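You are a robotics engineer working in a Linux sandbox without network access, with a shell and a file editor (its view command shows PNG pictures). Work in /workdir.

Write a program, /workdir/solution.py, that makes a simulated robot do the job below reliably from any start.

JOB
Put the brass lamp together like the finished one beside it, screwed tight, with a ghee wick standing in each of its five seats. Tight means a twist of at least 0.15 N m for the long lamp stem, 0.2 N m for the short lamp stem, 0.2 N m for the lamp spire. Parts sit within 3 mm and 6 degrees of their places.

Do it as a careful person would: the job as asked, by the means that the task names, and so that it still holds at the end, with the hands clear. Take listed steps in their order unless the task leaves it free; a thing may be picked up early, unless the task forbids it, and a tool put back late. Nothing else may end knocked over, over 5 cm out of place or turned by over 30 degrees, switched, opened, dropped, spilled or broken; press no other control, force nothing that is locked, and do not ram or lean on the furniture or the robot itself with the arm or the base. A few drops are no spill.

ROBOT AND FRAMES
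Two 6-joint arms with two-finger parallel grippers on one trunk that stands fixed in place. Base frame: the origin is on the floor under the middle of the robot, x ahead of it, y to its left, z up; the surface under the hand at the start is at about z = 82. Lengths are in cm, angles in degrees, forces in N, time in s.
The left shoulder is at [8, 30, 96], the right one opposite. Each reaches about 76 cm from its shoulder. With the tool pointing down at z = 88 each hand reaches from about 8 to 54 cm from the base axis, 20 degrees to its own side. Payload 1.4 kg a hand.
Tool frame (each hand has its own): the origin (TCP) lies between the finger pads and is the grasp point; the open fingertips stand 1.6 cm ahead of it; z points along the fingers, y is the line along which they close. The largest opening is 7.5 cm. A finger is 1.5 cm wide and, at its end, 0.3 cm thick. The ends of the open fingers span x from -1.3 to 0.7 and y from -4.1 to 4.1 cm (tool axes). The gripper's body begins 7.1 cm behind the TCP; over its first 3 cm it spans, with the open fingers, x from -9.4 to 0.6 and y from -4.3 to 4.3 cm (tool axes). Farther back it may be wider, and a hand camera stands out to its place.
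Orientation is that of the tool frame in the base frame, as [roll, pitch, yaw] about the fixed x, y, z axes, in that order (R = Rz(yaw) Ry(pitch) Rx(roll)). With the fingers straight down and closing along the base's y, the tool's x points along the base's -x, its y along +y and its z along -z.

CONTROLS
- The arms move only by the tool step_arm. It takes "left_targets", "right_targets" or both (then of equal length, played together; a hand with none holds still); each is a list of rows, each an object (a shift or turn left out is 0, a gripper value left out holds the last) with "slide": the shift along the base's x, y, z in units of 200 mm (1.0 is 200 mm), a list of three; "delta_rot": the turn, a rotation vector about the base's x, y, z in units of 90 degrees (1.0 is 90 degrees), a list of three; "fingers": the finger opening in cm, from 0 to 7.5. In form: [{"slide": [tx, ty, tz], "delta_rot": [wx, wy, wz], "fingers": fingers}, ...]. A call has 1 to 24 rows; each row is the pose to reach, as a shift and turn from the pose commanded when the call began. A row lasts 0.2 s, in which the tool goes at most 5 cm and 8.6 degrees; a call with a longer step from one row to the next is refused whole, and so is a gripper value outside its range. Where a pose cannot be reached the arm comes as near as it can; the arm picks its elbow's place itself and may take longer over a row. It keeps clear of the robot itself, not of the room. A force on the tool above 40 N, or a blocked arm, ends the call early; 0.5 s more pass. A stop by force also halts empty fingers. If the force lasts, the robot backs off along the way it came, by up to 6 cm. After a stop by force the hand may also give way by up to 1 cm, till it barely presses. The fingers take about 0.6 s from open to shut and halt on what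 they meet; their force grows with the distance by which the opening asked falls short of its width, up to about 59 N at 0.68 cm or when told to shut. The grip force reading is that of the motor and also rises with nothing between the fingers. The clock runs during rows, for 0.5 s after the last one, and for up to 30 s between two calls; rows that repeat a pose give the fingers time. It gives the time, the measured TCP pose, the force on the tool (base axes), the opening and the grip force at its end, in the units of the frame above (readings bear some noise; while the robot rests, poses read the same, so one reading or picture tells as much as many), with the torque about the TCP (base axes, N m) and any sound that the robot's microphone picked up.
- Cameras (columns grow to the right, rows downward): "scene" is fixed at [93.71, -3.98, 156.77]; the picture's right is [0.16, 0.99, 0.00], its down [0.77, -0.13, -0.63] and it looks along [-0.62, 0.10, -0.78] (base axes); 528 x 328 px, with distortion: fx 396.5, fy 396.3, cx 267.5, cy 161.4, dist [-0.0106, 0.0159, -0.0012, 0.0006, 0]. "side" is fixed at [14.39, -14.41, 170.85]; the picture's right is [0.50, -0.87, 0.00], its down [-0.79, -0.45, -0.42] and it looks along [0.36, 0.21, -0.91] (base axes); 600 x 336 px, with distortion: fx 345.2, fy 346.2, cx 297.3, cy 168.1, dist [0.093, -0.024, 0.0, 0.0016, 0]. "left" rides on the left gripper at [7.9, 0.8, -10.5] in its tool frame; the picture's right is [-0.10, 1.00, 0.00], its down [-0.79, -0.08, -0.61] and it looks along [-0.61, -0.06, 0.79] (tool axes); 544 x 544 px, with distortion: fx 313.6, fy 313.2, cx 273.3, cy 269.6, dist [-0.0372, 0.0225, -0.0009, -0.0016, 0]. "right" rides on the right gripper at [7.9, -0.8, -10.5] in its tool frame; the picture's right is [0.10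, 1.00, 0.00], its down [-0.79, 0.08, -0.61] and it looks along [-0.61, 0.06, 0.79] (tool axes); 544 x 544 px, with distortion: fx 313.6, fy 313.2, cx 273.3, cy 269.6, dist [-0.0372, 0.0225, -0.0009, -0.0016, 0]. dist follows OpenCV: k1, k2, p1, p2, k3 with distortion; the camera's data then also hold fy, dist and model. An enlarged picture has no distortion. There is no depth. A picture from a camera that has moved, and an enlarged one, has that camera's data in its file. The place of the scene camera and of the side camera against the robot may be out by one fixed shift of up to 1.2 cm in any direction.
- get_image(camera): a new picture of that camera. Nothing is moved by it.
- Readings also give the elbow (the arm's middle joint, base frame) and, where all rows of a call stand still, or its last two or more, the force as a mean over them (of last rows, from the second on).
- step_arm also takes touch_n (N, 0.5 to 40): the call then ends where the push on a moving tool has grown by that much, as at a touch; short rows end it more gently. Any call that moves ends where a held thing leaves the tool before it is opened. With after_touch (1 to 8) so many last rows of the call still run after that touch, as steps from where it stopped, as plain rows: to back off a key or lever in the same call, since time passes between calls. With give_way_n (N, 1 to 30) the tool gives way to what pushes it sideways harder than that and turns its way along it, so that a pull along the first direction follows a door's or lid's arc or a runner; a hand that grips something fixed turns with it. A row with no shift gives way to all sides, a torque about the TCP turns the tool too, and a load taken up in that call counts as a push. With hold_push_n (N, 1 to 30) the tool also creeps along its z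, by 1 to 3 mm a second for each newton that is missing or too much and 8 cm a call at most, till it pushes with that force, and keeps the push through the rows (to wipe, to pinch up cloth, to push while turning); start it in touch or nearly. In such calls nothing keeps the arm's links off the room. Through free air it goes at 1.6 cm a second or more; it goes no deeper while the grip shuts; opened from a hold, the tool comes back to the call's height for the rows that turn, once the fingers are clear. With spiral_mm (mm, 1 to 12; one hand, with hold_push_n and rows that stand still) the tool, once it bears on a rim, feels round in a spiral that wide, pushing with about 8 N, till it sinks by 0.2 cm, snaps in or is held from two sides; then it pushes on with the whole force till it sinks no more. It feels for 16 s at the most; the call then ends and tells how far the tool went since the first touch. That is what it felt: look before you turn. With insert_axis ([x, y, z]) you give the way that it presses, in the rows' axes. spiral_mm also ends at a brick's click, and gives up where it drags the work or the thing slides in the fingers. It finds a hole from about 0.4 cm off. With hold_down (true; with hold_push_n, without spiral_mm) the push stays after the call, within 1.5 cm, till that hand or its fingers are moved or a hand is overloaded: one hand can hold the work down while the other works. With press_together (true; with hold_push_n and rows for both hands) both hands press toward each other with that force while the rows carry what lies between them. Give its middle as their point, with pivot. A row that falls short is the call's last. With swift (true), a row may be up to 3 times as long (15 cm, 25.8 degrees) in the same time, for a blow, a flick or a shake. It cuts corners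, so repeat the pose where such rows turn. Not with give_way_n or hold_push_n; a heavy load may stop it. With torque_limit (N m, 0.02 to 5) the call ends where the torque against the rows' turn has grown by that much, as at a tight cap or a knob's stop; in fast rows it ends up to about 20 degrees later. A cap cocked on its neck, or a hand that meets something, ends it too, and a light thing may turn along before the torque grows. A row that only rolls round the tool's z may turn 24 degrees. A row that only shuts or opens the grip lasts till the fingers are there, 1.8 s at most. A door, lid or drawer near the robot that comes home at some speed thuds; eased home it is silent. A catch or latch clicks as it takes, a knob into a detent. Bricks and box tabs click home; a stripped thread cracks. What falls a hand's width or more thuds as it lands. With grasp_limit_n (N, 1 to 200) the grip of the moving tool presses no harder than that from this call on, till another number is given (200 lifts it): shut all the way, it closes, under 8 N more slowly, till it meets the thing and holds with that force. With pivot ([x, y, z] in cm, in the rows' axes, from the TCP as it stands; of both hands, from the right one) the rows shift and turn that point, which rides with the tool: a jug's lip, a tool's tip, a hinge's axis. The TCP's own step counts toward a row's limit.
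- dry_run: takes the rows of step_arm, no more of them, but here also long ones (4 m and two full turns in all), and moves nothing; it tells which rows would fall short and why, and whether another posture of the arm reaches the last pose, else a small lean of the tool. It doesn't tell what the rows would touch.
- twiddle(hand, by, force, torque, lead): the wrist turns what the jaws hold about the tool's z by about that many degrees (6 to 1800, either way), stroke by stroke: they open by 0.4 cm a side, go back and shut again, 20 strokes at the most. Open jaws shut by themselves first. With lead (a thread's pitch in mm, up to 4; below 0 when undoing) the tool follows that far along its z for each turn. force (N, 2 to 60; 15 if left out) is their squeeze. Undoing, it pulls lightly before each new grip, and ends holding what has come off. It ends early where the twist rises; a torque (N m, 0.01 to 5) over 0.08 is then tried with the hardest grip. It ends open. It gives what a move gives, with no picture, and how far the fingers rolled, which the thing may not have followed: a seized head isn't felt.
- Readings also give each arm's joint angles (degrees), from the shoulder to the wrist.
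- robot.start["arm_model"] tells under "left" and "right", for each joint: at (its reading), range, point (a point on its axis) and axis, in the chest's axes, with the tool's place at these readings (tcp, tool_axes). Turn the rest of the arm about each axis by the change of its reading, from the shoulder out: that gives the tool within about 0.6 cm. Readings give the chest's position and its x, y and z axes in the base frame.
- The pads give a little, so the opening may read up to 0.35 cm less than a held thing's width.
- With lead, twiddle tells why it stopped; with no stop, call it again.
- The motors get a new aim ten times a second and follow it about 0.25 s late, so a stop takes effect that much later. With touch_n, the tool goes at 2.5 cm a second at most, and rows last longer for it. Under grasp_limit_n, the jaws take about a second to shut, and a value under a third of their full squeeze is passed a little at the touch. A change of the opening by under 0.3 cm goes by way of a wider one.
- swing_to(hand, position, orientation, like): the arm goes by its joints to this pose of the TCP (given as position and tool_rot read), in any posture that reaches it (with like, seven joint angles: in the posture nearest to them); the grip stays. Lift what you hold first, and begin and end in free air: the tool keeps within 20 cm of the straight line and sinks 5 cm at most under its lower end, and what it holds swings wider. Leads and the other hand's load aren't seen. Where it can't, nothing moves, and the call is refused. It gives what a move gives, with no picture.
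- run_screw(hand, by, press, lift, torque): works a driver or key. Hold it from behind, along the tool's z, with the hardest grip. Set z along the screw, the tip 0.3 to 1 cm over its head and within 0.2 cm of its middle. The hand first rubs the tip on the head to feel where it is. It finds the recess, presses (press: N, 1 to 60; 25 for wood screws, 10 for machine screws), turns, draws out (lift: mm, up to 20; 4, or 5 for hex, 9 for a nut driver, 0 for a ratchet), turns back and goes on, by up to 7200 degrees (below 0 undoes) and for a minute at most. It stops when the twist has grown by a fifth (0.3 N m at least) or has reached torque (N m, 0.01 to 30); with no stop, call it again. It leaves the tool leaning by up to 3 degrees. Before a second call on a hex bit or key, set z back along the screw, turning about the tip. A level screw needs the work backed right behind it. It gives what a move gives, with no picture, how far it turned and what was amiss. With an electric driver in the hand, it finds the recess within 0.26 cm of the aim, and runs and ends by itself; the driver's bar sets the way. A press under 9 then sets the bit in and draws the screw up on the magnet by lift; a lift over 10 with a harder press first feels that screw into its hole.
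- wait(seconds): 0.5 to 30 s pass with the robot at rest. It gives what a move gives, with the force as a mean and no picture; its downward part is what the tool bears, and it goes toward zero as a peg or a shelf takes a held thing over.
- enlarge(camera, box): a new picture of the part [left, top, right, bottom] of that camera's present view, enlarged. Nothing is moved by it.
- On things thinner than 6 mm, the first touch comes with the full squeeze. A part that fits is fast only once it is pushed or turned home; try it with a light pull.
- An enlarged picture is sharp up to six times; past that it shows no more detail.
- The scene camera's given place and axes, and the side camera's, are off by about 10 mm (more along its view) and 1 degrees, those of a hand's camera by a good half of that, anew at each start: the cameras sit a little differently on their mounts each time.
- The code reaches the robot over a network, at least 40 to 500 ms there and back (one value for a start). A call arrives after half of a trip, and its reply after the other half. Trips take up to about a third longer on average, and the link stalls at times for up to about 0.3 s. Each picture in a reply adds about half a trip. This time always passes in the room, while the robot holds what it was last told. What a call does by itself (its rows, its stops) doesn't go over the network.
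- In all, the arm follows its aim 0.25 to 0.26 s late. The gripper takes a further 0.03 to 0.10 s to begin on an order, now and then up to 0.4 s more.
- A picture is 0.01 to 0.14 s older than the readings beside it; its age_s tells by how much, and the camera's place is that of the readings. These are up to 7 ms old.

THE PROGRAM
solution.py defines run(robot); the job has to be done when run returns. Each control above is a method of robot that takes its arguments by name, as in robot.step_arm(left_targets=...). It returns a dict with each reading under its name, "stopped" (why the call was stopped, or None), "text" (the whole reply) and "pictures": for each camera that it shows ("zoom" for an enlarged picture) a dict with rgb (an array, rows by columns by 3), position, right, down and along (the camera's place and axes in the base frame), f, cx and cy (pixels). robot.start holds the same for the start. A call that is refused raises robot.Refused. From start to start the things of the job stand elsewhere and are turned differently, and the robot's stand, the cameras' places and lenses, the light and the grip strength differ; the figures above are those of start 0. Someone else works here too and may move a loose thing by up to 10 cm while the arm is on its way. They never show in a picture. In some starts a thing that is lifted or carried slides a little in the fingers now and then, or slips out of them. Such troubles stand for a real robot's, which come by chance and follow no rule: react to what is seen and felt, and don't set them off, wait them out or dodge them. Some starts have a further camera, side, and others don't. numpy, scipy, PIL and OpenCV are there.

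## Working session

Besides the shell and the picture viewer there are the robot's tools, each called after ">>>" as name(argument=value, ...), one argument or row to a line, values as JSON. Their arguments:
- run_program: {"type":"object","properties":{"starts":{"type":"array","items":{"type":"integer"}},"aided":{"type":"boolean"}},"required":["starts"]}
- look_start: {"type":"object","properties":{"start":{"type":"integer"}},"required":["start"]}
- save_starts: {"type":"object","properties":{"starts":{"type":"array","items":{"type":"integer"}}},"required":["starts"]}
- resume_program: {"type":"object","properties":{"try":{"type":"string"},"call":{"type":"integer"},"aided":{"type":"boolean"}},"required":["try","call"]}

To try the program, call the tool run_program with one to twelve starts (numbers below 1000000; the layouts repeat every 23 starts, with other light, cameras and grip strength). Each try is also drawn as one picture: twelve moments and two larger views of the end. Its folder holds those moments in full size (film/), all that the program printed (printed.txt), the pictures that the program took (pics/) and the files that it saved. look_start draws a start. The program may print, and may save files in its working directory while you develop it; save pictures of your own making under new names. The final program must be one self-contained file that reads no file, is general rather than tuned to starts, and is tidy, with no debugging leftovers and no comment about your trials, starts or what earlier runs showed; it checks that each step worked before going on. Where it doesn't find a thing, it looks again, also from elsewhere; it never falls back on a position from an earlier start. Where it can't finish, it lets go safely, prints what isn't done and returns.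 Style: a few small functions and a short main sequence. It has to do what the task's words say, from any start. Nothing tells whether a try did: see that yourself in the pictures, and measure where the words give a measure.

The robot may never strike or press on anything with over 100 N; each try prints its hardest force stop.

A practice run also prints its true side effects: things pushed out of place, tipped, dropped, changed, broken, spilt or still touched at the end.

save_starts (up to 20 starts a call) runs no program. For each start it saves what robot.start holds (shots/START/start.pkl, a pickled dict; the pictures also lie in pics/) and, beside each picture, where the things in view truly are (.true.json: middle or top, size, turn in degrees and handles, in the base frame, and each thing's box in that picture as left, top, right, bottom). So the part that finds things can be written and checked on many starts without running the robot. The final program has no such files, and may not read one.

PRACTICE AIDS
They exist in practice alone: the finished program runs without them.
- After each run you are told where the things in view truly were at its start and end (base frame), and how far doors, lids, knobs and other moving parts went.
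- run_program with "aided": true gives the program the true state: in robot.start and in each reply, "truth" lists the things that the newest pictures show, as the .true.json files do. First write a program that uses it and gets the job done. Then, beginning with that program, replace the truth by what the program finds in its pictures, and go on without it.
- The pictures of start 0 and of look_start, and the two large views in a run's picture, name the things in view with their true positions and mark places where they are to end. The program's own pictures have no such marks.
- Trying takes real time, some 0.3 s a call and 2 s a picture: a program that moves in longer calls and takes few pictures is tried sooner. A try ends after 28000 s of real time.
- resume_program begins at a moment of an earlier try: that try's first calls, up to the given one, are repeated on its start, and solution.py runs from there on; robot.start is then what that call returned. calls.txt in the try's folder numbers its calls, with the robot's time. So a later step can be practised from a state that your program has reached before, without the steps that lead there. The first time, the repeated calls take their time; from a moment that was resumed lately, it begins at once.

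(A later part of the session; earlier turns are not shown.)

```bash
cd /workdir; cat > dev/lib0.py <<'E'
import numpy as np, cv2
from scipy.spatial.transform import Rotation as Rot
np.set_printoptions(precision=2,suppress=True,linewidth=200)
SIDE={'left':1,'right':-1}
UP=np.array([0,0,1.])
def rot(v): return Rot.from_rotvec(np.radians(v)).as_matrix()
def rotvec(R): return np.degrees(Rot.from_matrix(R).as_rotvec())
def unit(v): return v/np.linalg.norm(v,axis=-1,keepdims=True)
def grip_rot(az,lean): return rot([0,0,az])@rot([0,-lean,0])@np.diag([-1.,1,-1])
def ik(hand,p,R):
    """returns joints (q1,q2,q4,q5,q6,q7), margin"""
    W=p+R@np.array([-4.4,0,-16.63])-np.array([6,30*SIDE[hand],96.])
    q1=np.arctan2(W[1],W[0]); out=np.array([np.cos(q1),np.sin(q1),0]); n=np.cross(UP,out)
    z=R[:,2]; q6=np.degrees(np.arcsin(z@n)); ew=np.arctan2(z[2],z@out)
    r=W@out-2-7.4*np.cos(ew); h=W[2]-7.4*np.sin(ew); d=np.hypot(r,h)
    if d>51.6: return np.zeros(6),-(d-51.6)-10
    eu=np.arctan2(h,r)+np.arccos(np.clip((26.4**2+d*d-25.22**2)/(2*26.4*d),-1,1))
    ef=np.arctan2(h-26.4*np.sin(eu),r-26.4*np.cos(eu))
    eu,ef,ew=np.degrees([eu,ef,ew])
    x0=unit(np.cross(n,z))
    q7=np.degrees(np.arctan2(np.cross(x0,R[:,0])@z,x0@R[:,0]))
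    q=np.array([np.degrees(q1),90-eu,eu-ef+13.76,ef-ew-13.76,q6,q7])
    lo=np.array([-148,-88,14,-88,-88,-118]); hi=np.array([148,118,175,88,88,118])
    return q,np.minimum(q-lo,hi-q).min()
class Bot:
    def __init__(s,robot): s.r=robot; s.now=dict(robot.start)
    def call(s,name,**k):
        a=getattr(s.r,name)(**k); s.now.update(a); return a
    def pose(s,h): return np.array(s.now[h+'_position'],float),Rot.from_euler('xyz',s.now[h+'_tool_rot'],degrees=True).as_matrix()
    def rows(s,h,rows,**k):
        T=[]
        for d,w,f in rows:
            r={'slide':[float(x)/20 for x in d],'delta_rot':[float(x)/90 for x in w]}
            if f is not None: r['fingers']=float(f)
            T.append(r)
        return s.call('step_arm',**{h+'_targets':T},**k)
    def shift(s,h,d,w=(0,0,0),f=None,step=3.,turn=7.,rest=0,**k):
        d=np.array(d,float); w=np.array(w,float)
        n=max(1,int(np.ceil(max(np.linalg.norm(d)/step,np.linalg.norm(w)/turn))))
        done=0
        while done<n:
            m=min(24-rest,n-done); done+=m
            rows=[(d*i/n,w*i/n,f) for i in range(1,m+1)]
            a=s.rows(h,rows+(rows[-1:]*rest if done==n else []),**k)
            if a['stopped']: print('STOP',a['stopped']); break
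        return a
    def move(s,h,p,R,**k):
        p0,R0=s.pose(h); return s.shift(h,np.array(p)-p0,rotvec(R@R0.T),**k)
    def st(s,h,tag=''):
        n=s.now; print(tag,n['time'],n[h+'_position'],n[h+'_tool_rot'],'F',n[h+'_contact_force'],'M',n[h+'_moment'],'w',n[h+'_width'],n[h+'_grasp_force'],n[h+'_joint angles'])
    def pic(s,c): return s.call('get_image',camera=c)['pictures'][c]
    def cam(s,c):
        P=dict(s.r.start['pictures'][c])
        if c in SIDE:
            st=s.r.start; p0=np.array(st[c+'_position']); R0=Rot.from_euler('xyz',st[c+'_tool_rot'],degrees=True).as_matrix()
            p,R=s.pose(c); D=R@R0.T
            P['position']=p+D@(P['position']-p0)
            for k in('right','down','along'): P[k]=D@P[k]
        return P
    def zoom(s,c,p,half):
        P=s.cam(c); d=np.array(p)-P['position']; z=d@P['along']
        u,v=P['cx']+P['f']*(d@P['right'])/z, P['cy']+P['f']*(d@P['down'])/z
        H,W=P['rgb'].shape[:2]; hh=min(half*P['f']/z,H/2); hw=hh*W/H
        u=np.clip(u,hw,W-hw); v=np.clip(v,hh,H-hh)
        return s.call('enlarge',camera=c,box=[int(u-hw),int(v-hh),int(u+hw),int(v+hh)])['pictures']['zoom']
E
cat > dev/reach.py <<'E'
from lib0 import *
for z in (84,90,96,100,104,108):
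    print('z',z)
    for lean in (-40,-20,0,20,30,40,50,60,75,90):
        o=[]
        for r in (25,30,35,40,45,50,55,60,65,70):
            ok=[az for az in range(-180,180,5) if ik('left',np.array([6+r,30,z]),grip_rot(az,lean))[1]>4]
            a=np.abs(ok)
            o.append(f'{r}:{a.min()}-{a.max()}'.ljust(11) if ok else f'{r}:-'.ljust(11))
        print('  lean',str(lean).rjust(3),''.join(o))
E
cd dev; python3 reach.py
```

```text
z 84
  lean -40 25:15-140  30:50-135  35:65-130  40:75-125  45:85-125  50:95-120  55:105-120 60:120-120 65:-       70:-       
  lean -20 25:0-130   30:0-130   35:0-125   40:45-125  45:70-120  50:90-120  55:110-120 60:-       65:-       70:-       
  lean   0 25:0-120   30:0-120   35:0-120   40:0-115   45:0-115   50:70-115  55:-       60:-       65:-       70:-       
  lean  20 25:0-105   30:0-105   35:0-110   40:0-110   45:0-110   50:0-100   55:0-40    60:-       65:-       70:-       
  lean  30 25:0-100   30:0-100   35:0-100   40:0-105   45:0-105   50:0-90    55:0-65    60:0-20    65:-       70:-       
  lean  40 25:0-90    30:0-95    35:0-95    40:0-95    45:0-95    50:0-85    55:0-70    60:0-50    65:-       70:-       
  lean  50 25:10-80   30:0-85    35:0-90    40:0-90    45:0-90    50:0-85    55:0-75    60:0-60    65:0-35    70:-       
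  lean  60 25:35-70   30:10-75   35:0-80    40:0-85    45:0-85    50:0-80    55:0-75    60:0-60    65:0-50    70:0-25    
  lean  75 25:45-60   30:35-65   35:20-70   40:0-70    45:0-75    50:0-75    55:0-70    60:0-65    65:0-60    70:0-40    
  lean  90 25:-       30:-       35:-       40:-       45:60-60   50:45-60   55:15-65   60:0-65    65:0-65    70:0-45    
z 90
  lean -40 25:55-140  30:65-135  35:75-130  40:85-125  45:90-125  50:100-120 55:110-120 60:-       65:-       70:-       
  lean -20 25:0-130   30:0-130   35:45-125  40:65-125  45:85-120  50:100-120 55:115-120 60:-       65:-       70:-       
  lean   0 25:0-120   30:0-120   35:0-120   40:0-115   45:30-115  50:110-115 55:-       60:-       65:-       70:-       
  lean  20 25:0-105   30:0-105   35:0-110   40:0-110   45:0-105   50:0-75    55:-       60:-       65:-       70:-       
  lean  30 25:0-100   30:0-100   35:0-100   40:0-105   45:0-95    50:0-80    55:0-55    60:-       65:-       70:-       
  lean  40 25:0-90    30:0-95    35:0-95    40:0-95    45:0-90    50:0-80    55:0-65    60:0-40    65:-       70:-       
  lean  50 25:0-80    30:0-85    35:0-90    40:0-90    45:0-85    50:0-80    55:0-70    60:0-55    65:0-30    70:-       
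  lean  60 25:0-70    30:0-75    35:0-80    40:0-85    45:0-80    50:0-75    55:0-70    60:0-60    65:0-45    70:0-20    
  lean  75 25:40-60   30:30-65   35:0-70    40:0-70    45:0-75    50:0-75    55:0-70    60:0-65    65:0-55    70:0-40    
  lean  90 25:-       30:-       35:-       40:55-55   45:35-60   50:0-60    55:0-65    60:0-65    65:0-65    70:0-50    
z 96
  lean -40 25:80-140  30:85-135  35:90-130  40:95-125  45:100-125 50:105-120 55:115-120 60:-       65:-       70:-       
  lean -20 25:50-130  30:60-130  35:75-125  40:85-125  45:100-120 50:110-120 55:-       60:-       65:-       70:-       
  lean   0 25:0-120   30:0-120   35:0-120   40:40-115  45:115-115 50:-       55:-       60:-       65:-       70:-       
  lean  20 25:0-105   30:0-105   35:0-110   40:0-95    45:0-75    50:0-45    55:-       60:-       65:-       70:-       
  lean  30 25:0-100   30:0-100   35:0-95    40:0-90    45:0-80    50:0-65    55:0-30    60:-       65:-       70:-       
  lean  40 25:0-90    30:0-90    35:0-90    40:0-85    45:0-80    50:0-70    55:0-55    60:0-20    65:-       70:-       
  lean  50 25:0-80    30:0-85    35:0-85    40:0-80    45:0-80    50:0-70    55:0-60    60:0-45    65:0-15    70:-       
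  lean  60 25:0-70    30:0-75    35:0-80    40:0-80    45:0-75    50:0-75    55:0-65    60:0-55    65:0-40    70:-       
  lean  75 25:0-60    30:0-65    35:0-70    40:0-70    45:0-70    50:0-70    55:0-70    60:0-65    65:0-55    70:0-35    
  lean  90 25:-       30:35-50   35:10-55   40:0-55    45:0-60    50:0-60    55:0-65    60:0-65    65:0-65    70:0-50    
z 100
  lean -40 25:95-140  30:95-135  35:100-130 40:100-125 45:105-125 50:110-120 55:120-120 60:-       65:-       70:-       
  lean -20 25:85-130  30:85-130  35:95-125  40:100-125 45:110-120 50:-       55:-       60:-       65:-       70:-       
  lean   0 25:0-120   30:0-120   35:75-120  40:-       45:-       50:-       55:-       60:-       65:-       70:-       
  lean  20 25:0-90    30:0-90    35:0-85    40:0-75    45:0-55    50:-       55:-       60:-       65:-       70:-       
  lean  30 25:0-85    30:0-85    35:0-80    40:0-75    45:0-65    50:0-50    55:-       60:-       65:-       70:-       
  lean  40 25:0-80    30:0-80    35:0-80    40:0-75    45:0-70    50:0-60    55:0-40    60:-       65:-       70:-       
  lean  50 25:0-75    30:0-75    35:0-75    40:0-75    45:0-70    50:0-65    55:0-55    60:0-35    65:-       70:-       
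  lean  60 25:0-65    30:0-70    35:0-75    40:0-75    45:0-70    50:0-70    55:0-60    60:0-50    65:0-30    70:-       
  lean  75 25:0-60    30:0-65    35:0-70    40:0-70    45:0-70    50:0-70    55:0-65    60:0-60    65:0-50    70:0-30    
  lean  90 25:40-40   30:20-50   35:0-55    40:0-55    45:0-60    50:0-60    55:0-65    60:0-65    65:0-65    70:0-45    
z 104
  lean -40 25:115-140 30:110-135 35:105-130 40:110-125 45:110-125 50:115-120 55:-       60:-       65:-       70:-       
  lean -20 25:115-130 30:110-130 35:110-125 40:115-125 45:-       50:-       55:-       60:-       65:-       70:-       
  lean   0 25:-       30:-       35:-       40:-       45:-       50:-       55:-       60:-       65:-       70:-       
  lean  20 25:0-65    30:0-65    35:0-60    40:0-50    45:0-10    50:-       55:-       60:-       65:-       70:-       
  lean  30 25:0-70    30:0-70    35:0-70    40:0-65    45:0-50    50:0-30    55:-       60:-       65:-       70:-       
  lean  40 25:0-65    30:0-70    35:0-70    40:0-70    45:0-60    50:0-50    55:0-25    60:-       65:-       70:-       
  lean  50 25:0-65    30:0-70    35:0-70    40:0-70    45:0-65    50:0-60    55:0-45    60:0-20    65:-       70:-       
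  lean  60 25:0-60    30:0-65    35:0-70    40:0-70    45:0-70    50:0-65    55:0-55    60:0-45    65:0-20    70:-       
  lean  75 25:0-55    30:0-60    35:0-65    40:0-70    45:0-70    50:0-70    55:0-65    60:0-60    65:0-45    70:0-25    
  lean  90 25:0-40    30:0-50    35:0-55    40:0-55    45:0-60    50:0-60    55:0-65    60:0-65    65:0-60    70:0-45    
z 108
  lean -40 25:130-140 30:120-135 35:115-130 40:115-125 45:120-125 50:-       55:-       60:-       65:-       70:-       
  lean -20 25:-       30:-       35:-       40:-       45:-       50:-       55:-       60:-       65:-       70:-       
  lean   0 25:-       30:-       35:-       40:-       45:-       50:-       55:-       60:-       65:-       70:-       
  lean  20 25:0-35    30:0-35    35:0-30    40:-       45:-       50:-       55:-       60:-       65:-       70:-       
  lean  30 25:0-50    30:0-55    35:0-55    40:0-45    45:0-30    50:-       55:-       60:-       65:-       70:-       
  lean  40 25:0-55    30:0-60    35:0-60    40:0-60    45:0-50    50:0-35    55:-       60:-       65:-       70:-       
  lean  50 25:0-55    30:0-60    35:0-65    40:0-65    45:0-60    50:0-50    55:0-35    60:-       65:-       70:-       
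  lean  60 25:0-55    30:0-60    35:0-65    40:0-65    45:0-65    50:0-60    55:0-50    60:0-35    65:-       70:-       
  lean  75 25:0-50    30:0-60    35:0-65    40:0-65    45:0-65    50:0-65    55:0-60    60:0-55    65:0-40    70:0-10    
  lean  90 25:0-40    30:0-50    35:0-55    40:0-55    45:0-60    50:0-60    55:0-65    60:0-65    65:0-55    70:0-40    
```

```bash
cd /workdir; cat > solution.py <<'E'
import sys; sys.path.insert(0,'/workdir/dev')
from lib0 import *
def run(robot):
    b=Bot(robot)
    def go(h,p,az,lean):
        R=grip_rot(az,lean); print('goto',h,p,az,lean,ik(h,np.array(p),R))
        for i in range(2):
            b.move(h,p,R); q,Q=b.pose(h); print('   err',q-p,rotvec(Q@R.T)); b.st(h)
    b.shift('left',[0,0,7]); b.shift('right',[0,0,7])
    go('left',[42,36,97],25,68)
    go('left',[42,36,91],25,68)
    b.pic('left'); b.zoom('left',[58.5,43.4,86.5],7)
    b.zoom('scene',[32,32,93],16); b.zoom('side',[32,32,93],16)
    go('left',[42,36,99],25,68); b.zoom('left',[58.5,43.4,95],7)
    go('left',[42,36,105],25,68); b.zoom('left',[58.5,43.4,102],9)
    go('left',[43,32,97],-45,68)
    go('left',[45,31,90],-45,68); b.pic('left'); b.zoom('left',[52.6,18.3,84],7); b.zoom('left',[42.6,23.6,84],3); b.zoom('left',[46,12.7,84],5)
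    b.zoom('scene',[36,38,92],16)
    go('right',[48,-24,97],40,68)
    go('right',[48,-24,90.5],40,68); b.pic('right'); b.zoom('right',[57.5,-14,84],4); b.zoom('right',[66.5,-14.8,87.7],6.5); b.zoom('right',[60.9,-2.2,84.2],9.5)
    b.zoom('scene',[41,-30,92],16)
    go('right',[33,-13,91],60,68); b.pic('right'); b.zoom('right',[38.4,-3.1,86.3],5.5); b.zoom('right',[40.6,-9.7,83.6],3)
    b.zoom('scene',[29,-21,93],14); b.zoom('side',[29,-21,93],14)
    go('right',[45,-15,97],20,45)
    for d in ([.1,0,0],[.1,0,0],[.1,0,0],[-.1,0,0],[-.1,0,0],[-.1,0,0],[-.1,0,0],[0,.1,0],[0,.1,0],[0,.1,0],[0,.1,0],[0,.1,0],[0,.1,0],[0,-.1,0],[0,-.1,0],[0,-.1,0],[0,-.1,0],[0,-.1,0],[0,-.1,0],[0,-.1,0],[0,-.1,0],[0,0,-.2],[0,0,-.2],[0,0,-.2],[0,0,-.2],[0,0,-.2],[0,0,-.2],[0,0,.2],[0,0,.2],[0,0,.2],[0,0,.2],[0,0,.2],[0,0,.2]):
        b.shift('right',d); b.st('right',str(d))
E
```

```text
(no output)
```

>>> run_program(
  starts=[6],
  aided=true,
)

```text
start 6: the program ran to its end; ended at 59 s after 76 calls; force stops 0; side effects: none; picture: runs/005_start6/film.png
truly, at the start (base frame, cm): lamp foot middle [52.6, 18.3, 84.2], turned -179.0 degrees; lamp collar middle [57.5, -14.0, 83.6], turned -90.0 degrees; oil dish middle [60.9, -2.2, 84.2], turned -70.0 degrees; ghee wick middle [42.6, 23.6, 83.6], turned 114.0 degrees; ghee wick middle [41.8, 18.3, 83.6], turned 166.0 degrees; ghee wick middle [45.0, -6.0, 84.5], turned -90.0 degrees; ghee wick middle [40.6, -9.7, 83.6], turned 34.0 degrees; ghee wick middle [45.0, -16.0, 84.5], turned -90.0 degrees; long lamp stem middle [66.5, -14.8, 87.7], turned -90.0 degrees; short lamp stem middle [38.4, -3.1, 86.3], turned 6.0 degrees; lamp spire middle [46.0, 12.7, 83.6], turned 6.0 degrees; finished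 brass lamp middle [58.5, 43.4, 95.1], turned -94.0 degrees; onion middle [58.0, -53.0, 85.9], turned -90.0 degrees; lamp board middle [56.5, -6.0, 82.4], turned -90.0 degrees; ginger root middle [51.0, -59.0, 83.4], turned -10.0 degrees; garlic bulb middle [61.0, -60.0, 84.6], turned -50.0 degrees
truly, at the end (base frame, cm): lamp foot middle [52.6, 18.3, 84.2], turned -179.0 degrees; lamp collar middle [57.5, -14.0, 83.6], turned -90.0 degrees; oil dish middle [60.9, -2.2, 84.2], turned -70.0 degrees; ghee wick middle [42.6, 23.6, 83.6], turned 114.0 degrees; ghee wick middle [41.8, 18.3, 83.6], turned 166.0 degrees; ghee wick middle [45.0, -6.0, 84.5], turned -90.0 degrees; ghee wick middle [40.6, -9.7, 83.6], turned 34.0 degrees; ghee wick middle [45.0, -16.0, 84.5], turned -90.0 degrees; long lamp stem middle [66.5, -14.8, 87.7], turned -90.0 degrees; short lamp stem middle [38.4, -3.1, 86.3], turned 6.0 degrees; lamp spire middle [46.0, 12.7, 83.6], turned 6.0 degrees; finished brass lamp middle [58.5, 43.4, 95.1], turned -94.0 degrees; lamp board middle [56.5, -6.0, 82.4], turned -90.0 degrees; left burner knob middle [81.6, 37.0, 87.3], turned to 0.0 degrees (shut 0.0, open 180.0); milk pan middle [80.0, -34.0, 86.9], turned -110.0 degrees; onion middle [58.0, -53.0, 85.9], turned -90.0 degrees
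truly, parts that move: left burner knob turns from 0 (shut) to 180 (open) degrees: 0 at the start, 0 to 0 on the way, 0 at the end; lighter button slides from 0 (shut) to 14 (open) mm: -0 at the start, -0 to -0 on the way, -0 at the end; right pot cupboard door turns from 0 (shut) to 108 (open) degrees: 0 at the start, 0 to 0 on the way, 0 at the end
 0] 46.6 [45.02, -14.58, 96.98] [-179.8, 44.7, -160.0] F [0.1, 0.5, 0.1] M [0.0, 0.02, -0.02] w 7.51 0.0 [22.1, 3.3, 0.0, 112.4, 19.6, 91.7, 1.5]
[0, -0.1, 0] 47.4 [45.03, -14.58, 96.97] [-179.8, 44.7, -160.0] F [0.7, 1.3, -0.1] M [0.02, -0.01, 0.0] w 7.51 0.1 [22.1, 3.3, 0.0, 112.4, 19.6, 91.7, 1.5]
[0, -0.1, 0] 48.2 [45.1, -14.73, 96.94] [-179.7, 44.7, -160.2] F [0.3, 1.0, 0.2] M [0.04, -0.04, -0.03] w 7.51 0.1 [21.8, 3.3, 0.0, 112.4, 19.6, 91.7, 1.4]
[0, -0.1, 0] 49.0 [45.15, -14.87, 96.95] [-179.7, 44.7, -160.3] F [2.3, 1.4, 0.0] M [0.06, -0.04, -0.06] w 7.51 0.0 [21.6, 3.3, 0.0, 112.4, 19.6, 91.6, 1.3]
[0, 0, -0.2] 49.9 [45.14, -14.87, 96.91] [-179.7, 44.7, -160.3] F [2.3, 1.2, 1.9] M [-0.03, 0.02, -0.03] w 7.51 0.1 [21.6, 3.3, 0.0, 112.5, 19.5, 91.6, 1.4]
[0, 0, -0.2] 50.6 [45.06, -14.91, 96.75] [-179.7, 44.6, -160.3] F [1.9, 1.6, 1.4] M [-0.01, 0.05, -0.07] w 7.51 0.1 [21.6, 3.3, 0.0, 112.8, 19.4, 91.6, 1.4]
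[0, 0, -0.2] 51.5 [45.11, -14.98, 96.59] [-179.6, 44.7, -160.3] F [0.9, 0.9, 0.8] M [-0.02, 0.04, -0.03] w 7.51 0.1 [21.5, 3.3, 0.0, 113.3, 18.7, 91.7, 1.3]
[0, 0, -0.2] 52.2 [45.07, -14.97, 96.46] [-179.6, 44.8, -160.3] F [1.4, 0.3, 2.1] M [-0.05, 0.05, -0.06] w 7.51 0.1 [21.5, 3.3, 0.0, 113.6, 18.4, 91.6, 1.3]
[0, 0, -0.2] 53.0 [45.07, -15.0, 96.3] [-179.6, 44.8, -160.3] F [0.7, 0.5, 2.5] M [-0.02, 0.06, -0.02] w 7.51 0.1 [21.5, 3.3, 0.0, 114.0, 17.9, 91.6, 1.3]
[0, 0, -0.2] 53.9 [45.05, -15.0, 96.17] [-179.6, 44.9, -160.3] F [-0.4, 1.1, 1.2] M [-0.03, 0.04, -0.04] w 7.51 0.1 [21.5, 3.3, 0.0, 114.3, 17.5, 91.6, 1.3]
[0, 0, 0.2] 54.7 [45.05, -15.0, 96.18] [-179.6, 44.8, -160.3] F [0.8, 1.4, 1.5] M [-0.01, 0.02, -0.06] w 7.51 0.1 [21.5, 3.3, 0.0, 114.3, 17.6, 91.6, 1.3]
[0, 0, 0.2] 55.5 [45.05, -15.01, 96.18] [-179.6, 44.8, -160.3] F [-0.3, 1.2, -0.3] M [0.07, 0.0, -0.02] w 7.51 0.0 [21.5, 3.3, 0.0, 114.3, 17.6, 91.6, 1.3]
[0, 0, 0.2] 56.3 [45.03, -15.02, 96.17] [-179.6, 44.8, -160.3] F [0.0, -0.5, -0.7] M [0.05, -0.03, -0.02] w 7.51 0.1 [21.5, 3.3, 0.0, 114.3, 17.7, 91.6, 1.3]
[0, 0, 0.2] 57.1 [44.87, -15.12, 96.06] [-179.6, 44.2, -160.3] F [-2.5, -0.2, -2.5] M [-0.01, -0.07, -0.07] w 7.51 0.0 [21.5, 3.3, 0.0, 114.3, 18.3, 91.6, 1.3]
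[0, 0, 0.2] 57.9 [44.9, -15.09, 96.26] [-179.6, 44.2, -160.3] F [-1.4, 0.5, -2.3] M [0.02, -0.07, -0.05] w 7.51 0.1 [21.5, 3.3, 0.0, 113.8, 18.7, 91.6, 1.3]
[0, 0, 0.2] 58.7 [44.89, -15.07, 96.36] [-179.6, 44.2, -160.3] F [-1.7, -1.0, -2.0] M [0.01, -0.03, -0.05] w 7.51 0.1 [21.5, 3.3, 0.0, 113.5, 19.1, 91.6, 1.3]
```

```bash
cd /workdir; grep -v '^ [0-9]' runs/005_start6/printed.txt | cut -c1-190 | head -56; cat > dev/mont.py <<'E'
import sys
from PIL import Image, ImageDraw
out=sys.argv[1]; cols=int(sys.argv[2]); fs=sys.argv[3:]
ims=[Image.open(f).convert('RGB') for f in fs]
w=max(i.width for i in ims); h=max(i.height for i in ims)
W=Image.new('RGB',(w*cols,h*((len(ims)+cols-1)//cols)))
for k,(f,im) in enumerate(zip(fs,ims)):
    ImageDraw.Draw(im).text((3,3),f.split('/')[-1],fill=(0,255,0))
    W.paste(im,((k%cols)*w,(k//cols)*h))
W.save(out)
E
cd runs/005_start6/pics; python3 -c "
from PIL import Image; import glob
print([(f,Image.open(f).size[0]) for f in sorted(glob.glob('*.png'))])"
```

```text
goto left [42, 36, 97] 25 68 (array([  0.44, -17.67, 146.89, -15.27,  22.67,  -9.71]), np.float64(28.11078752494143))
   err [0.35 0.08 0.59] [ 0.18 -0.03 -0.53]
   err [-0.03  0.01  0.08] [ 0.46 -0.12  0.33]
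goto left [42, 36, 91] 25 68 (array([  0.44,  -6.51, 155.54, -35.08,  22.67,  -9.71]), np.float64(19.46393239723548))
   err [0.03 0.03 0.47] [ 0.16 -0.92  0.35]
   err [ 0.02 -0.19 -0.07] [-0.15 -0.29 -0.35]
goto left [42, 36, 99] 25 68 (array([  0.44, -19.89, 143.38,  -9.53,  22.67,  -9.71]), np.float64(31.623466918890358))
   err [-0.25 -0.01 -1.05] [-0.29  1.19 -0.15]
   err [0.11 0.04 0.06] [-0.21  0.01 -0.06]
goto left [42, 36, 105] 25 68 (array([  0.44, -23.17, 131.38,   5.74,  22.67,  -9.71]), np.float64(43.62028846855998))
   err [ 0.   -0.05  0.01] [-0.07 -0.03 -0.09]
   err [-0.01  0.01  0.03] [-0.03 -0.02  0.21]
goto left [43, 32, 97] -45 68 (array([ 23.29,  -1.36, 127.55,  11.33, -59.48,  43.26]), np.float64(28.52162730061162))
   err [-0.11 -0.06  0.5 ] [-0.3  -0.41  0.79]
   err [-0.02  0.03 -0.05] [ 0.06 -0.2  -0.14]
goto left [45, 31, 90] -45 68 (array([ 20.15,  10.44, 134.26, -10.82, -57.28,  38.97]), np.float64(30.71858720242333))
   err [0.19 0.23 0.7 ] [ 0.1  -0.68 -0.51]
   err [-0.02  0.01 -0.06] [-0.18  0.03 -0.27]
goto right [48, -24, 97] 40 68 (array([ -5.18,   1.44, 129.2 , -10.82,  41.12, -20.66]), np.float64(45.80312602326302))
   err [0.3  0.14 1.13] [ 0.14 -1.6  -0.12]
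   err [ 0.06 -0.08  0.03] [ 0.27  0.09 -0.05]
goto right [48, -24, 90.5] 40 68 (array([ -5.18,  10.8 , 136.72, -27.7 ,  41.12, -20.66]), np.float64(38.275317765694865))
   err [ 0.11 -0.1   0.  ] [ 0.31  0.64 -0.03]
   err [-0.17  0.02 -0.29] [ 0.09  0.07 -0.02]
goto right [33, -13, 91] 60 68 (array([ 14.16, -14.75, 159.4 , -24.53,  41.7 , -21.1 ]), np.float64(15.600330758435291))
   err [ 0.31  0.01 -0.05] [-0.22 -0.6   0.12]
   err [0.   0.05 0.  ] [-0.15 -0.26  0.36]
goto right [45, -15, 97] 20 45 (array([ 21.31,   2.7 , 113.12,  19.19,  -0.93,   0.93]), np.float64(61.884730959673746))
   err [-0.59 -0.16 -0.24] [ 0.73  0.26 -0.32]
   err [-0.02  0.09 -0.05] [ 0.17  0.17 -0.39]
[0.1, 0, 0] 33.0 [45.1, -14.88, 97.03] [179.7, 44.9, -160.6] F [-1.6, -1.0, -1.5] M [0.1, 0.02, -0.01] w 7.51 0.0 [21.4, 3.1, 0.0, 112.6, 19.4, 91.1, 1.4]
[0.1, 0, 0] 33.8 [45.14, -14.87, 97.01] [179.7, 44.9, -160.6] F [-3.3, -1.6, -1.4] M [0.09, -0.03, 0.01] w 7.51 0.0 [21.4, 3.2, 0.0, 112.5, 19.4, 91.1, 1.4]
[0.1, 0, 0] 34.6 [45.2, -14.9, 96.93] [179.7, 44.8, -160.6] F [-4.4, -0.9, -1.4] M [0.05, -0.01, 0.01] w 7.51 0.0 [21.3, 3.3, 0.0, 112.5, 19.4, 91.1, 1.4]
[-0.1, 0, 0] 35.4 [45.18, -14.82, 96.93] [179.7, 44.7, -160.6] F [-2.6, -1.0, -1.1] M [0.07, -0.04, -0.01] w 7.51 0.0 [21.5, 3.3, 0.0, 112.5, 19.5, 91.1, 1.4]
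[-0.1, 0, 0] 36.2 [45.18, -14.83, 96.94] [179.7, 44.8, -160.6] F [-1.5, -1.4, -1.9] M [0.05, -0.01, -0.02] w 7.51 0.1 [21.4, 3.3, 0.0, 112.5, 19.5, 91.1, 1.4]
[-0.1, 0, 0] 37.0 [45.17, -14.8, 96.95] [179.7, 44.8, -160.5] F [-0.4, -0.5, -1.4] M [0.08, -0.04, 0.01] w 7.51 0.2 [21.5, 3.3, 0.0, 112.5, 19.5, 91.1, 1.4]
[-0.1, 0, 0] 37.8 [45.17, -14.79, 96.95] [179.7, 44.8, -160.5] F [1.2, -0.9, -0.1] M [0.05, -0.01, 0.02] w 7.51 0.0 [21.5, 3.3, 0.0, 112.5, 19.5, 91.1, 1.4]
[0, 0.1, 0] 38.6 [45.14, -14.77, 96.94] [179.8, 44.7, -160.5] F [0.3, -0.8, -0.6] M [0.07, -0.01, 0.02] w 7.51 0.1 [21.6, 3.3, 0.0, 112.4, 19.6, 91.2, 1.4]
[0, 0.1, 0] 39.4 [45.08, -14.73, 96.96] [179.9, 44.7, -160.3] F [-0.8, -0.2, -0.7] M [0.06, -0.02, 0.05] w 7.51 0.1 [21.7, 3.3, 0.0, 112.4, 19.6, 91.3, 1.5]
[0, 0.1, 0] 40.2 [45.08, -14.65, 96.95] [-180.0, 44.7, -160.2] F [-0.6, -1.5, -1.0] M [0.09, -0.04, 0.04] w 7.51 0.0 [21.9, 3.3, 0.0, 112.4, 19.6, 91.4, 1.5]
[0, 0.1, 0] 41.0 [45.02, -14.52, 96.96] [-179.9, 44.7, -160.0] F [-1.8, -1.2, -1.2] M [0.01, -0.04, 0.05] w 7.51 0.1 [22.1, 3.3, 0.0, 112.4, 19.6, 91.6, 1.5]
[0, 0.1, 0] 41.8 [45.02, -14.52, 96.97] [-179.9, 44.7, -160.0] F [-1.1, -0.6, -1.2] M [0.01, 0.01, 0.05] w 7.51 0.1 [22.1, 3.3, 0.0, 112.4, 19.6, 91.6, 1.5]
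[0, 0.1, 0] 42.6 [44.96, -14.38, 96.96] [-179.8, 44.7, -159.8] F [-1.5, -0.7, -1.6] M [0.02, -0.04, 0.11] w 7.51 0.0 [22.4, 3.3, 0.0, 112.4, 19.6, 91.8, 1.6]
[0, -0.1, 0] 43.4 [44.97, -14.39, 96.95] [-179.8, 44.7, -159.8] F [-2.3, -1.8, -1.1] M [0.04, -0.03, 0.06] w 7.51 0.1 [22.4, 3.3, 0.0, 112.4, 19.6, 91.8, 1.5]
[0, -0.1, 0] 44.2 [44.98, -14.42, 96.96] [-179.8, 44.7, -159.8] F [-1.9, 0.0, -0.6] M [0.05, -0.03, 0.05] w 7.51 0.1 [22.3, 3.3, 0.0, 112.4, 19.6, 91.8, 1.5]
[0, -0.1, 0] 45.0 [45.0, -14.48, 96.94] [-179.8, 44.7, -159.9] F [-1.0, -0.5, 0.1] M [-0.01, 0.01, 0.01] w 7.51 0.1 [22.2, 3.3, 0.0, 112.4, 19.6, 91.7, 1.5]
[0, -0.1, 0] 45.8 [45.02, -14.56, 96.97] [-179.8, 44.7, -160.0] F [-0.3, 1.1, -0.4] M [0.0, 0.02, -0.05] w 7.51 0.1 [22.1, 3.3, 0.0, 112.4, 19.6, 91.7, 1.5]
[0, -0.1, 0] 46.6 [45.02, -14.58, 96.98] [-179.8, 44.7, -160.0] F [0.1, 0.5, 0.1] M [0.0, 0.02, -0.02] w 7.51 0.0 [22.1, 3.3, 0.0, 112.4, 19.6, 91.7, 1.5]
[0, -0.1, 0] 47.4 [45.03, -14.58, 96.97] [-179.8, 44.7, -160.0] F [0.7, 1.3, -0.1] M [0.02, -0.01, 0.0] w 7.51 0.1 [22.1, 3.3, 0.0, 112.4, 19.6, 91.7, 1.5]
[0, -0.1, 0] 48.2 [45.1, -14.73, 96.94] [-179.7, 44.7, -160.2] F [0.3, 1.0, 0.2] M [0.04, -0.04, -0.03] w 7.51 0.1 [21.8, 3.3, 0.0, 112.4, 19.6, 91.7, 1.4]
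[0, -0.1, 0] 49.0 [45.15, -14.87, 96.95] [-179.7, 44.7, -160.3] F [2.3, 1.4, 0.0] M [0.06, -0.04, -0.06] w 7.51 0.0 [21.6, 3.3, 0.0, 112.4, 19.6, 91.6, 1.3]
[0, 0, -0.2] 49.9 [45.14, -14.87, 96.91] [-179.7, 44.7, -160.3] F [2.3, 1.2, 1.9] M [-0.03, 0.02, -0.03] w 7.51 0.1 [21.6, 3.3, 0.0, 112.5, 19.5, 91.6, 1.4]
[0, 0, -0.2] 50.6 [45.06, -14.91, 96.75] [-179.7, 44.6, -160.3] F [1.9, 1.6, 1.4] M [-0.01, 0.05, -0.07] w 7.51 0.1 [21.6, 3.3, 0.0, 112.8, 19.4, 91.6, 1.4]
[0, 0, -0.2] 51.5 [45.11, -14.98, 96.59] [-179.6, 44.7, -160.3] F [0.9, 0.9, 0.8] M [-0.02, 0.04, -0.03] w 7.51 0.1 [21.5, 3.3, 0.0, 113.3, 18.7, 91.7, 1.3]
[0, 0, -0.2] 52.2 [45.07, -14.97, 96.46] [-179.6, 44.8, -160.3] F [1.4, 0.3, 2.1] M [-0.05, 0.05, -0.06] w 7.51 0.1 [21.5, 3.3, 0.0, 113.6, 18.4, 91.6, 1.3]
[0, 0, -0.2] 53.0 [45.07, -15.0, 96.3] [-179.6, 44.8, -160.3] F [0.7, 0.5, 2.5] M [-0.02, 0.06, -0.02] w 7.51 0.1 [21.5, 3.3, 0.0, 114.0, 17.9, 91.6, 1.3]
[('000_left.png', 544), ('000_right.png', 544), ('000_scene.png', 528), ('000_side.png', 600), ('008_left.png', 544), ('009_zoom.png', 544), ('010_zoom.png', 528), ('011_zoom.png', 600), ('015_zoom.png', 544), ('018_zoom.png', 544), ('024_left.png', 544), ('025_zoom.png', 544), ('026_zoom.png', 544), ('027_zoom.png', 544), ('028_zoom.png', 528), ('034_right.png', 544), ('035_zoom.png', 544), ('036_zoom.png', 544), ('037_zoom.png', 544), ('038_zoom.png', 528), ('042_right.png', 544), ('043_zoom.png', 544), ('044_zoom.png', 544), ('045_zoom.png', 528), ('046_zoom.png', 600)]
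```

```bash
cd /workdir/runs/005_start6/pics; python3 /workdir/dev/mont.py /workdir/pics/m.png 3 009_zoom.png 015_zoom.png 018_zoom.png 025_zoom.png 035_zoom.png 036_zoom.png 037_zoom.png 043_zoom.png 034_right.png; python3 /workdir/dev/mont.py /workdir/pics/m2.png 3 010_zoom.png 011_zoom.png 028_zoom.png 038_zoom.png 045_zoom.png 046_zoom.png
```

```text
(no output)
```

View /workdir/pics/m.png

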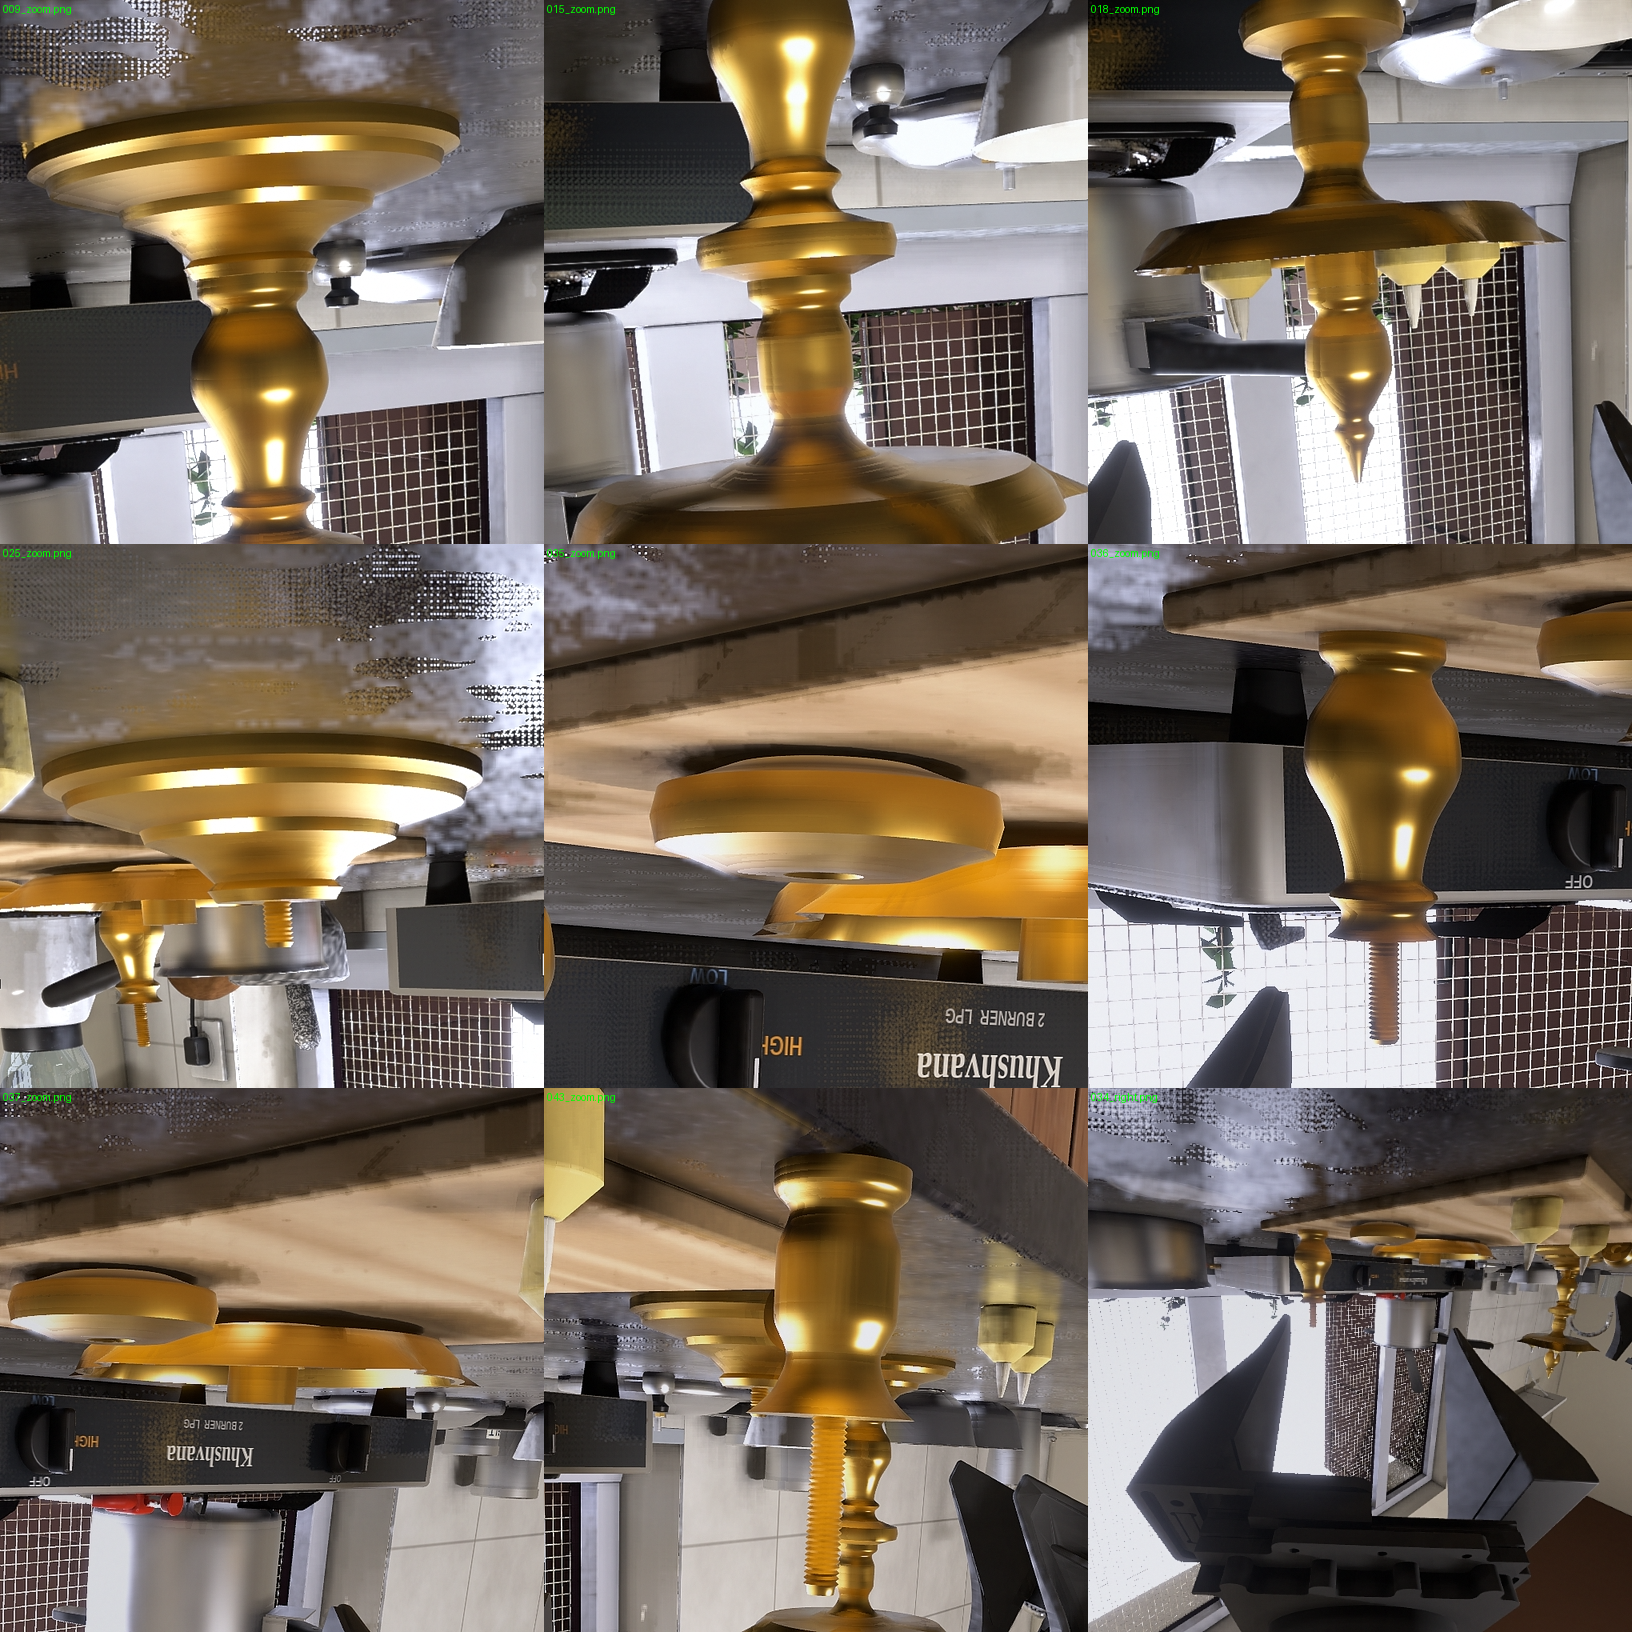

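View /workdir/pics/m2.png

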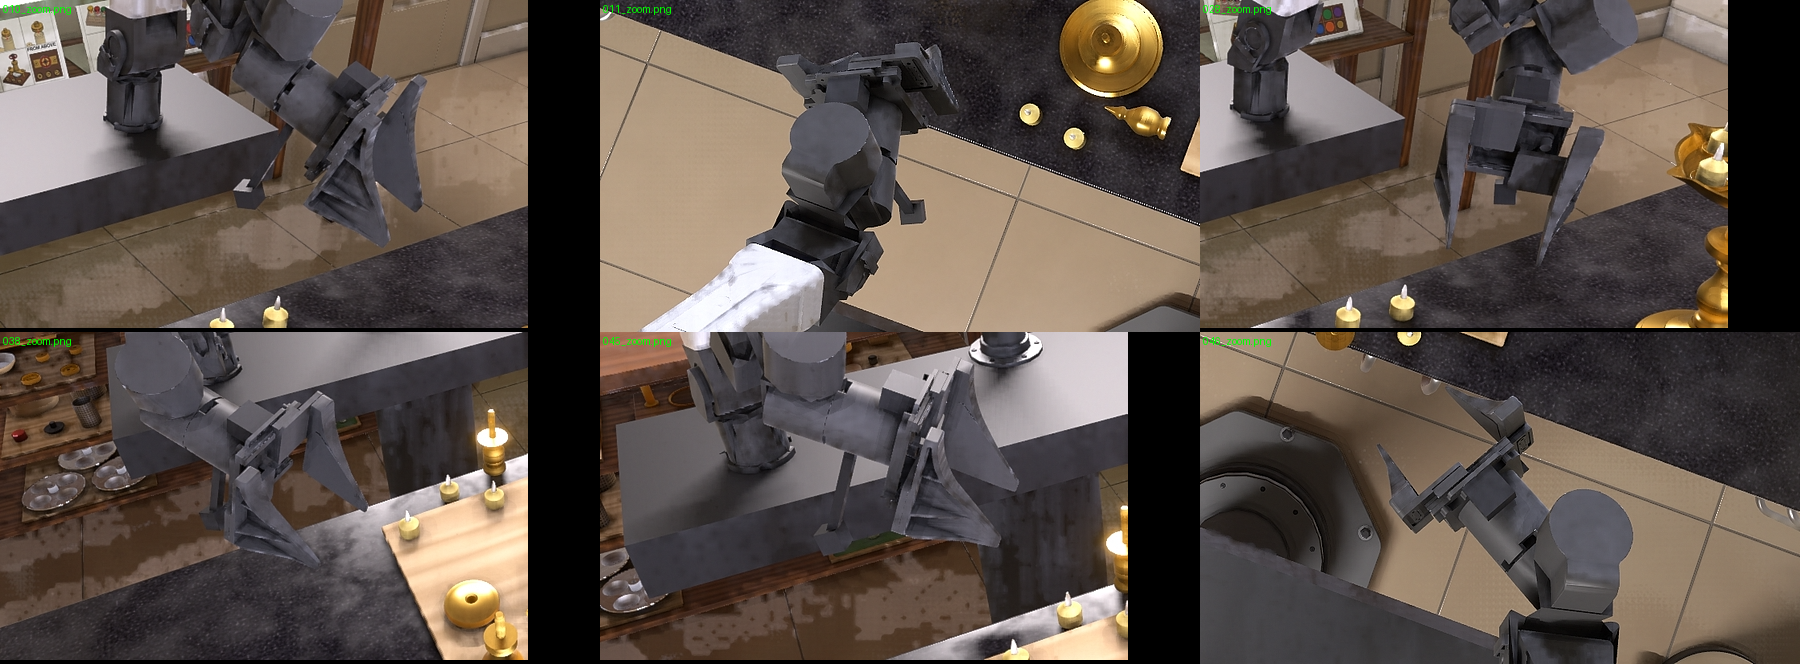

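```bash
cd /workdir/dev; cat > rect.py <<'E'
# rectify a picture of a lathe part: given pixel of base centre & tip and the height, resample in (signed r, z)
import json,numpy as np,cv2,sys
from scipy.optimize import least_squares
def load(f):
    d=json.load(open(f.replace('.png','.json'))); d['rgb']=cv2.imread(f); return d
def rect(f,b,t,H,R,z0,z1,S=100):
    d=load(f); M=np.array([d['right'],d['down'],d['along']]).T
    ray=lambda u:M@np.array([(u[0]-d['cx'])/d['f'],(u[1]-d['cy'])/d['f'],1])
    rb,rt=ray(b),ray(t)
    s=np.linalg.lstsq(np.c_[-rb,rt],[0,0,H],rcond=None)[0]
    B=rb*s[0]; a=rt*s[1]-B; B*=H/np.linalg.norm(a); a/=np.linalg.norm(a)
    side=np.cross(B,a); side/=np.linalg.norm(side); tow=np.cross(side,a); D=abs(B@tow); tow*=-np.sign(B@tow)
    r,z=np.meshgrid(np.arange(-R,R,1/S),np.arange(z1,z0,-1/S))
    P=B+z[...,None]*a+(r*np.sqrt(1-(r/D)**2))[...,None]*side+(r*r/D)[...,None]*tow
    c=P@M; u=(d['cx']+d['f']*c[...,0]/c[...,2]).astype('f4'); v=(d['cy']+d['f']*c[...,1]/c[...,2]).astype('f4')
    im=cv2.remap(d['rgb'],u,v,cv2.INTER_CUBIC); o=im.copy()
    for x in np.arange(-int(R),R,.5): cv2.line(o,(int((x+R)*S),0),(int((x+R)*S),9999),(255,255,0) if x%1==0 else (255,0,0),1)
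    for x in np.arange(int(z0),z1,.5):
        cv2.line(o,(0,int((z1-x)*S)),(9999,int((z1-x)*S)),(255,255,0) if x%1==0 else (255,0,0),1)
    im=cv2.addWeighted(im,.7,o,.3,0)
    for x in np.arange(int(z0),z1,1): cv2.putText(im,str(x),(0,int((z1-x)*S)),0,.5,(0,255,0))
    print(f,'D',D,'cam h',-B@a,a)
    return im
p='../runs/005_start6/pics/'
A=rect(p+'036_zoom.png',(295,97),(296,499),9.7,2.3,-.5,10)
B=rect(p+'043_zoom.png',(300,78),(277,505),8.6,2.3,-.5,10)
C=rect(p+'018_zoom.png',(254,291),(272,482),7.0,2.3,-.5,10)
cv2.imwrite('../pics/m.png',np.hstack([A,B,C]))
E
python3 rect.py; cd ../runs/005_start6/pics;  python3 /workdir/dev/mont.py /workdir/pics/m2.png 3 026_zoom.png 027_zoom.png 044_zoom.png
```

```text
../runs/005_start6/pics/036_zoom.png D 33.81401614971995 cam h 3.3232000953883953 [-0.02671086  0.04001046  0.99884218]
../runs/005_start6/pics/043_zoom.png D 24.559526956265216 cam h 5.276865257116951 [-0.04081556  0.02004151  0.99896568]
../runs/005_start6/pics/018_zoom.png D 32.41552668057028 cam h -0.892667171360434 [-8.95425456e-04  2.21399113e-03  9.99997148e-01]
```

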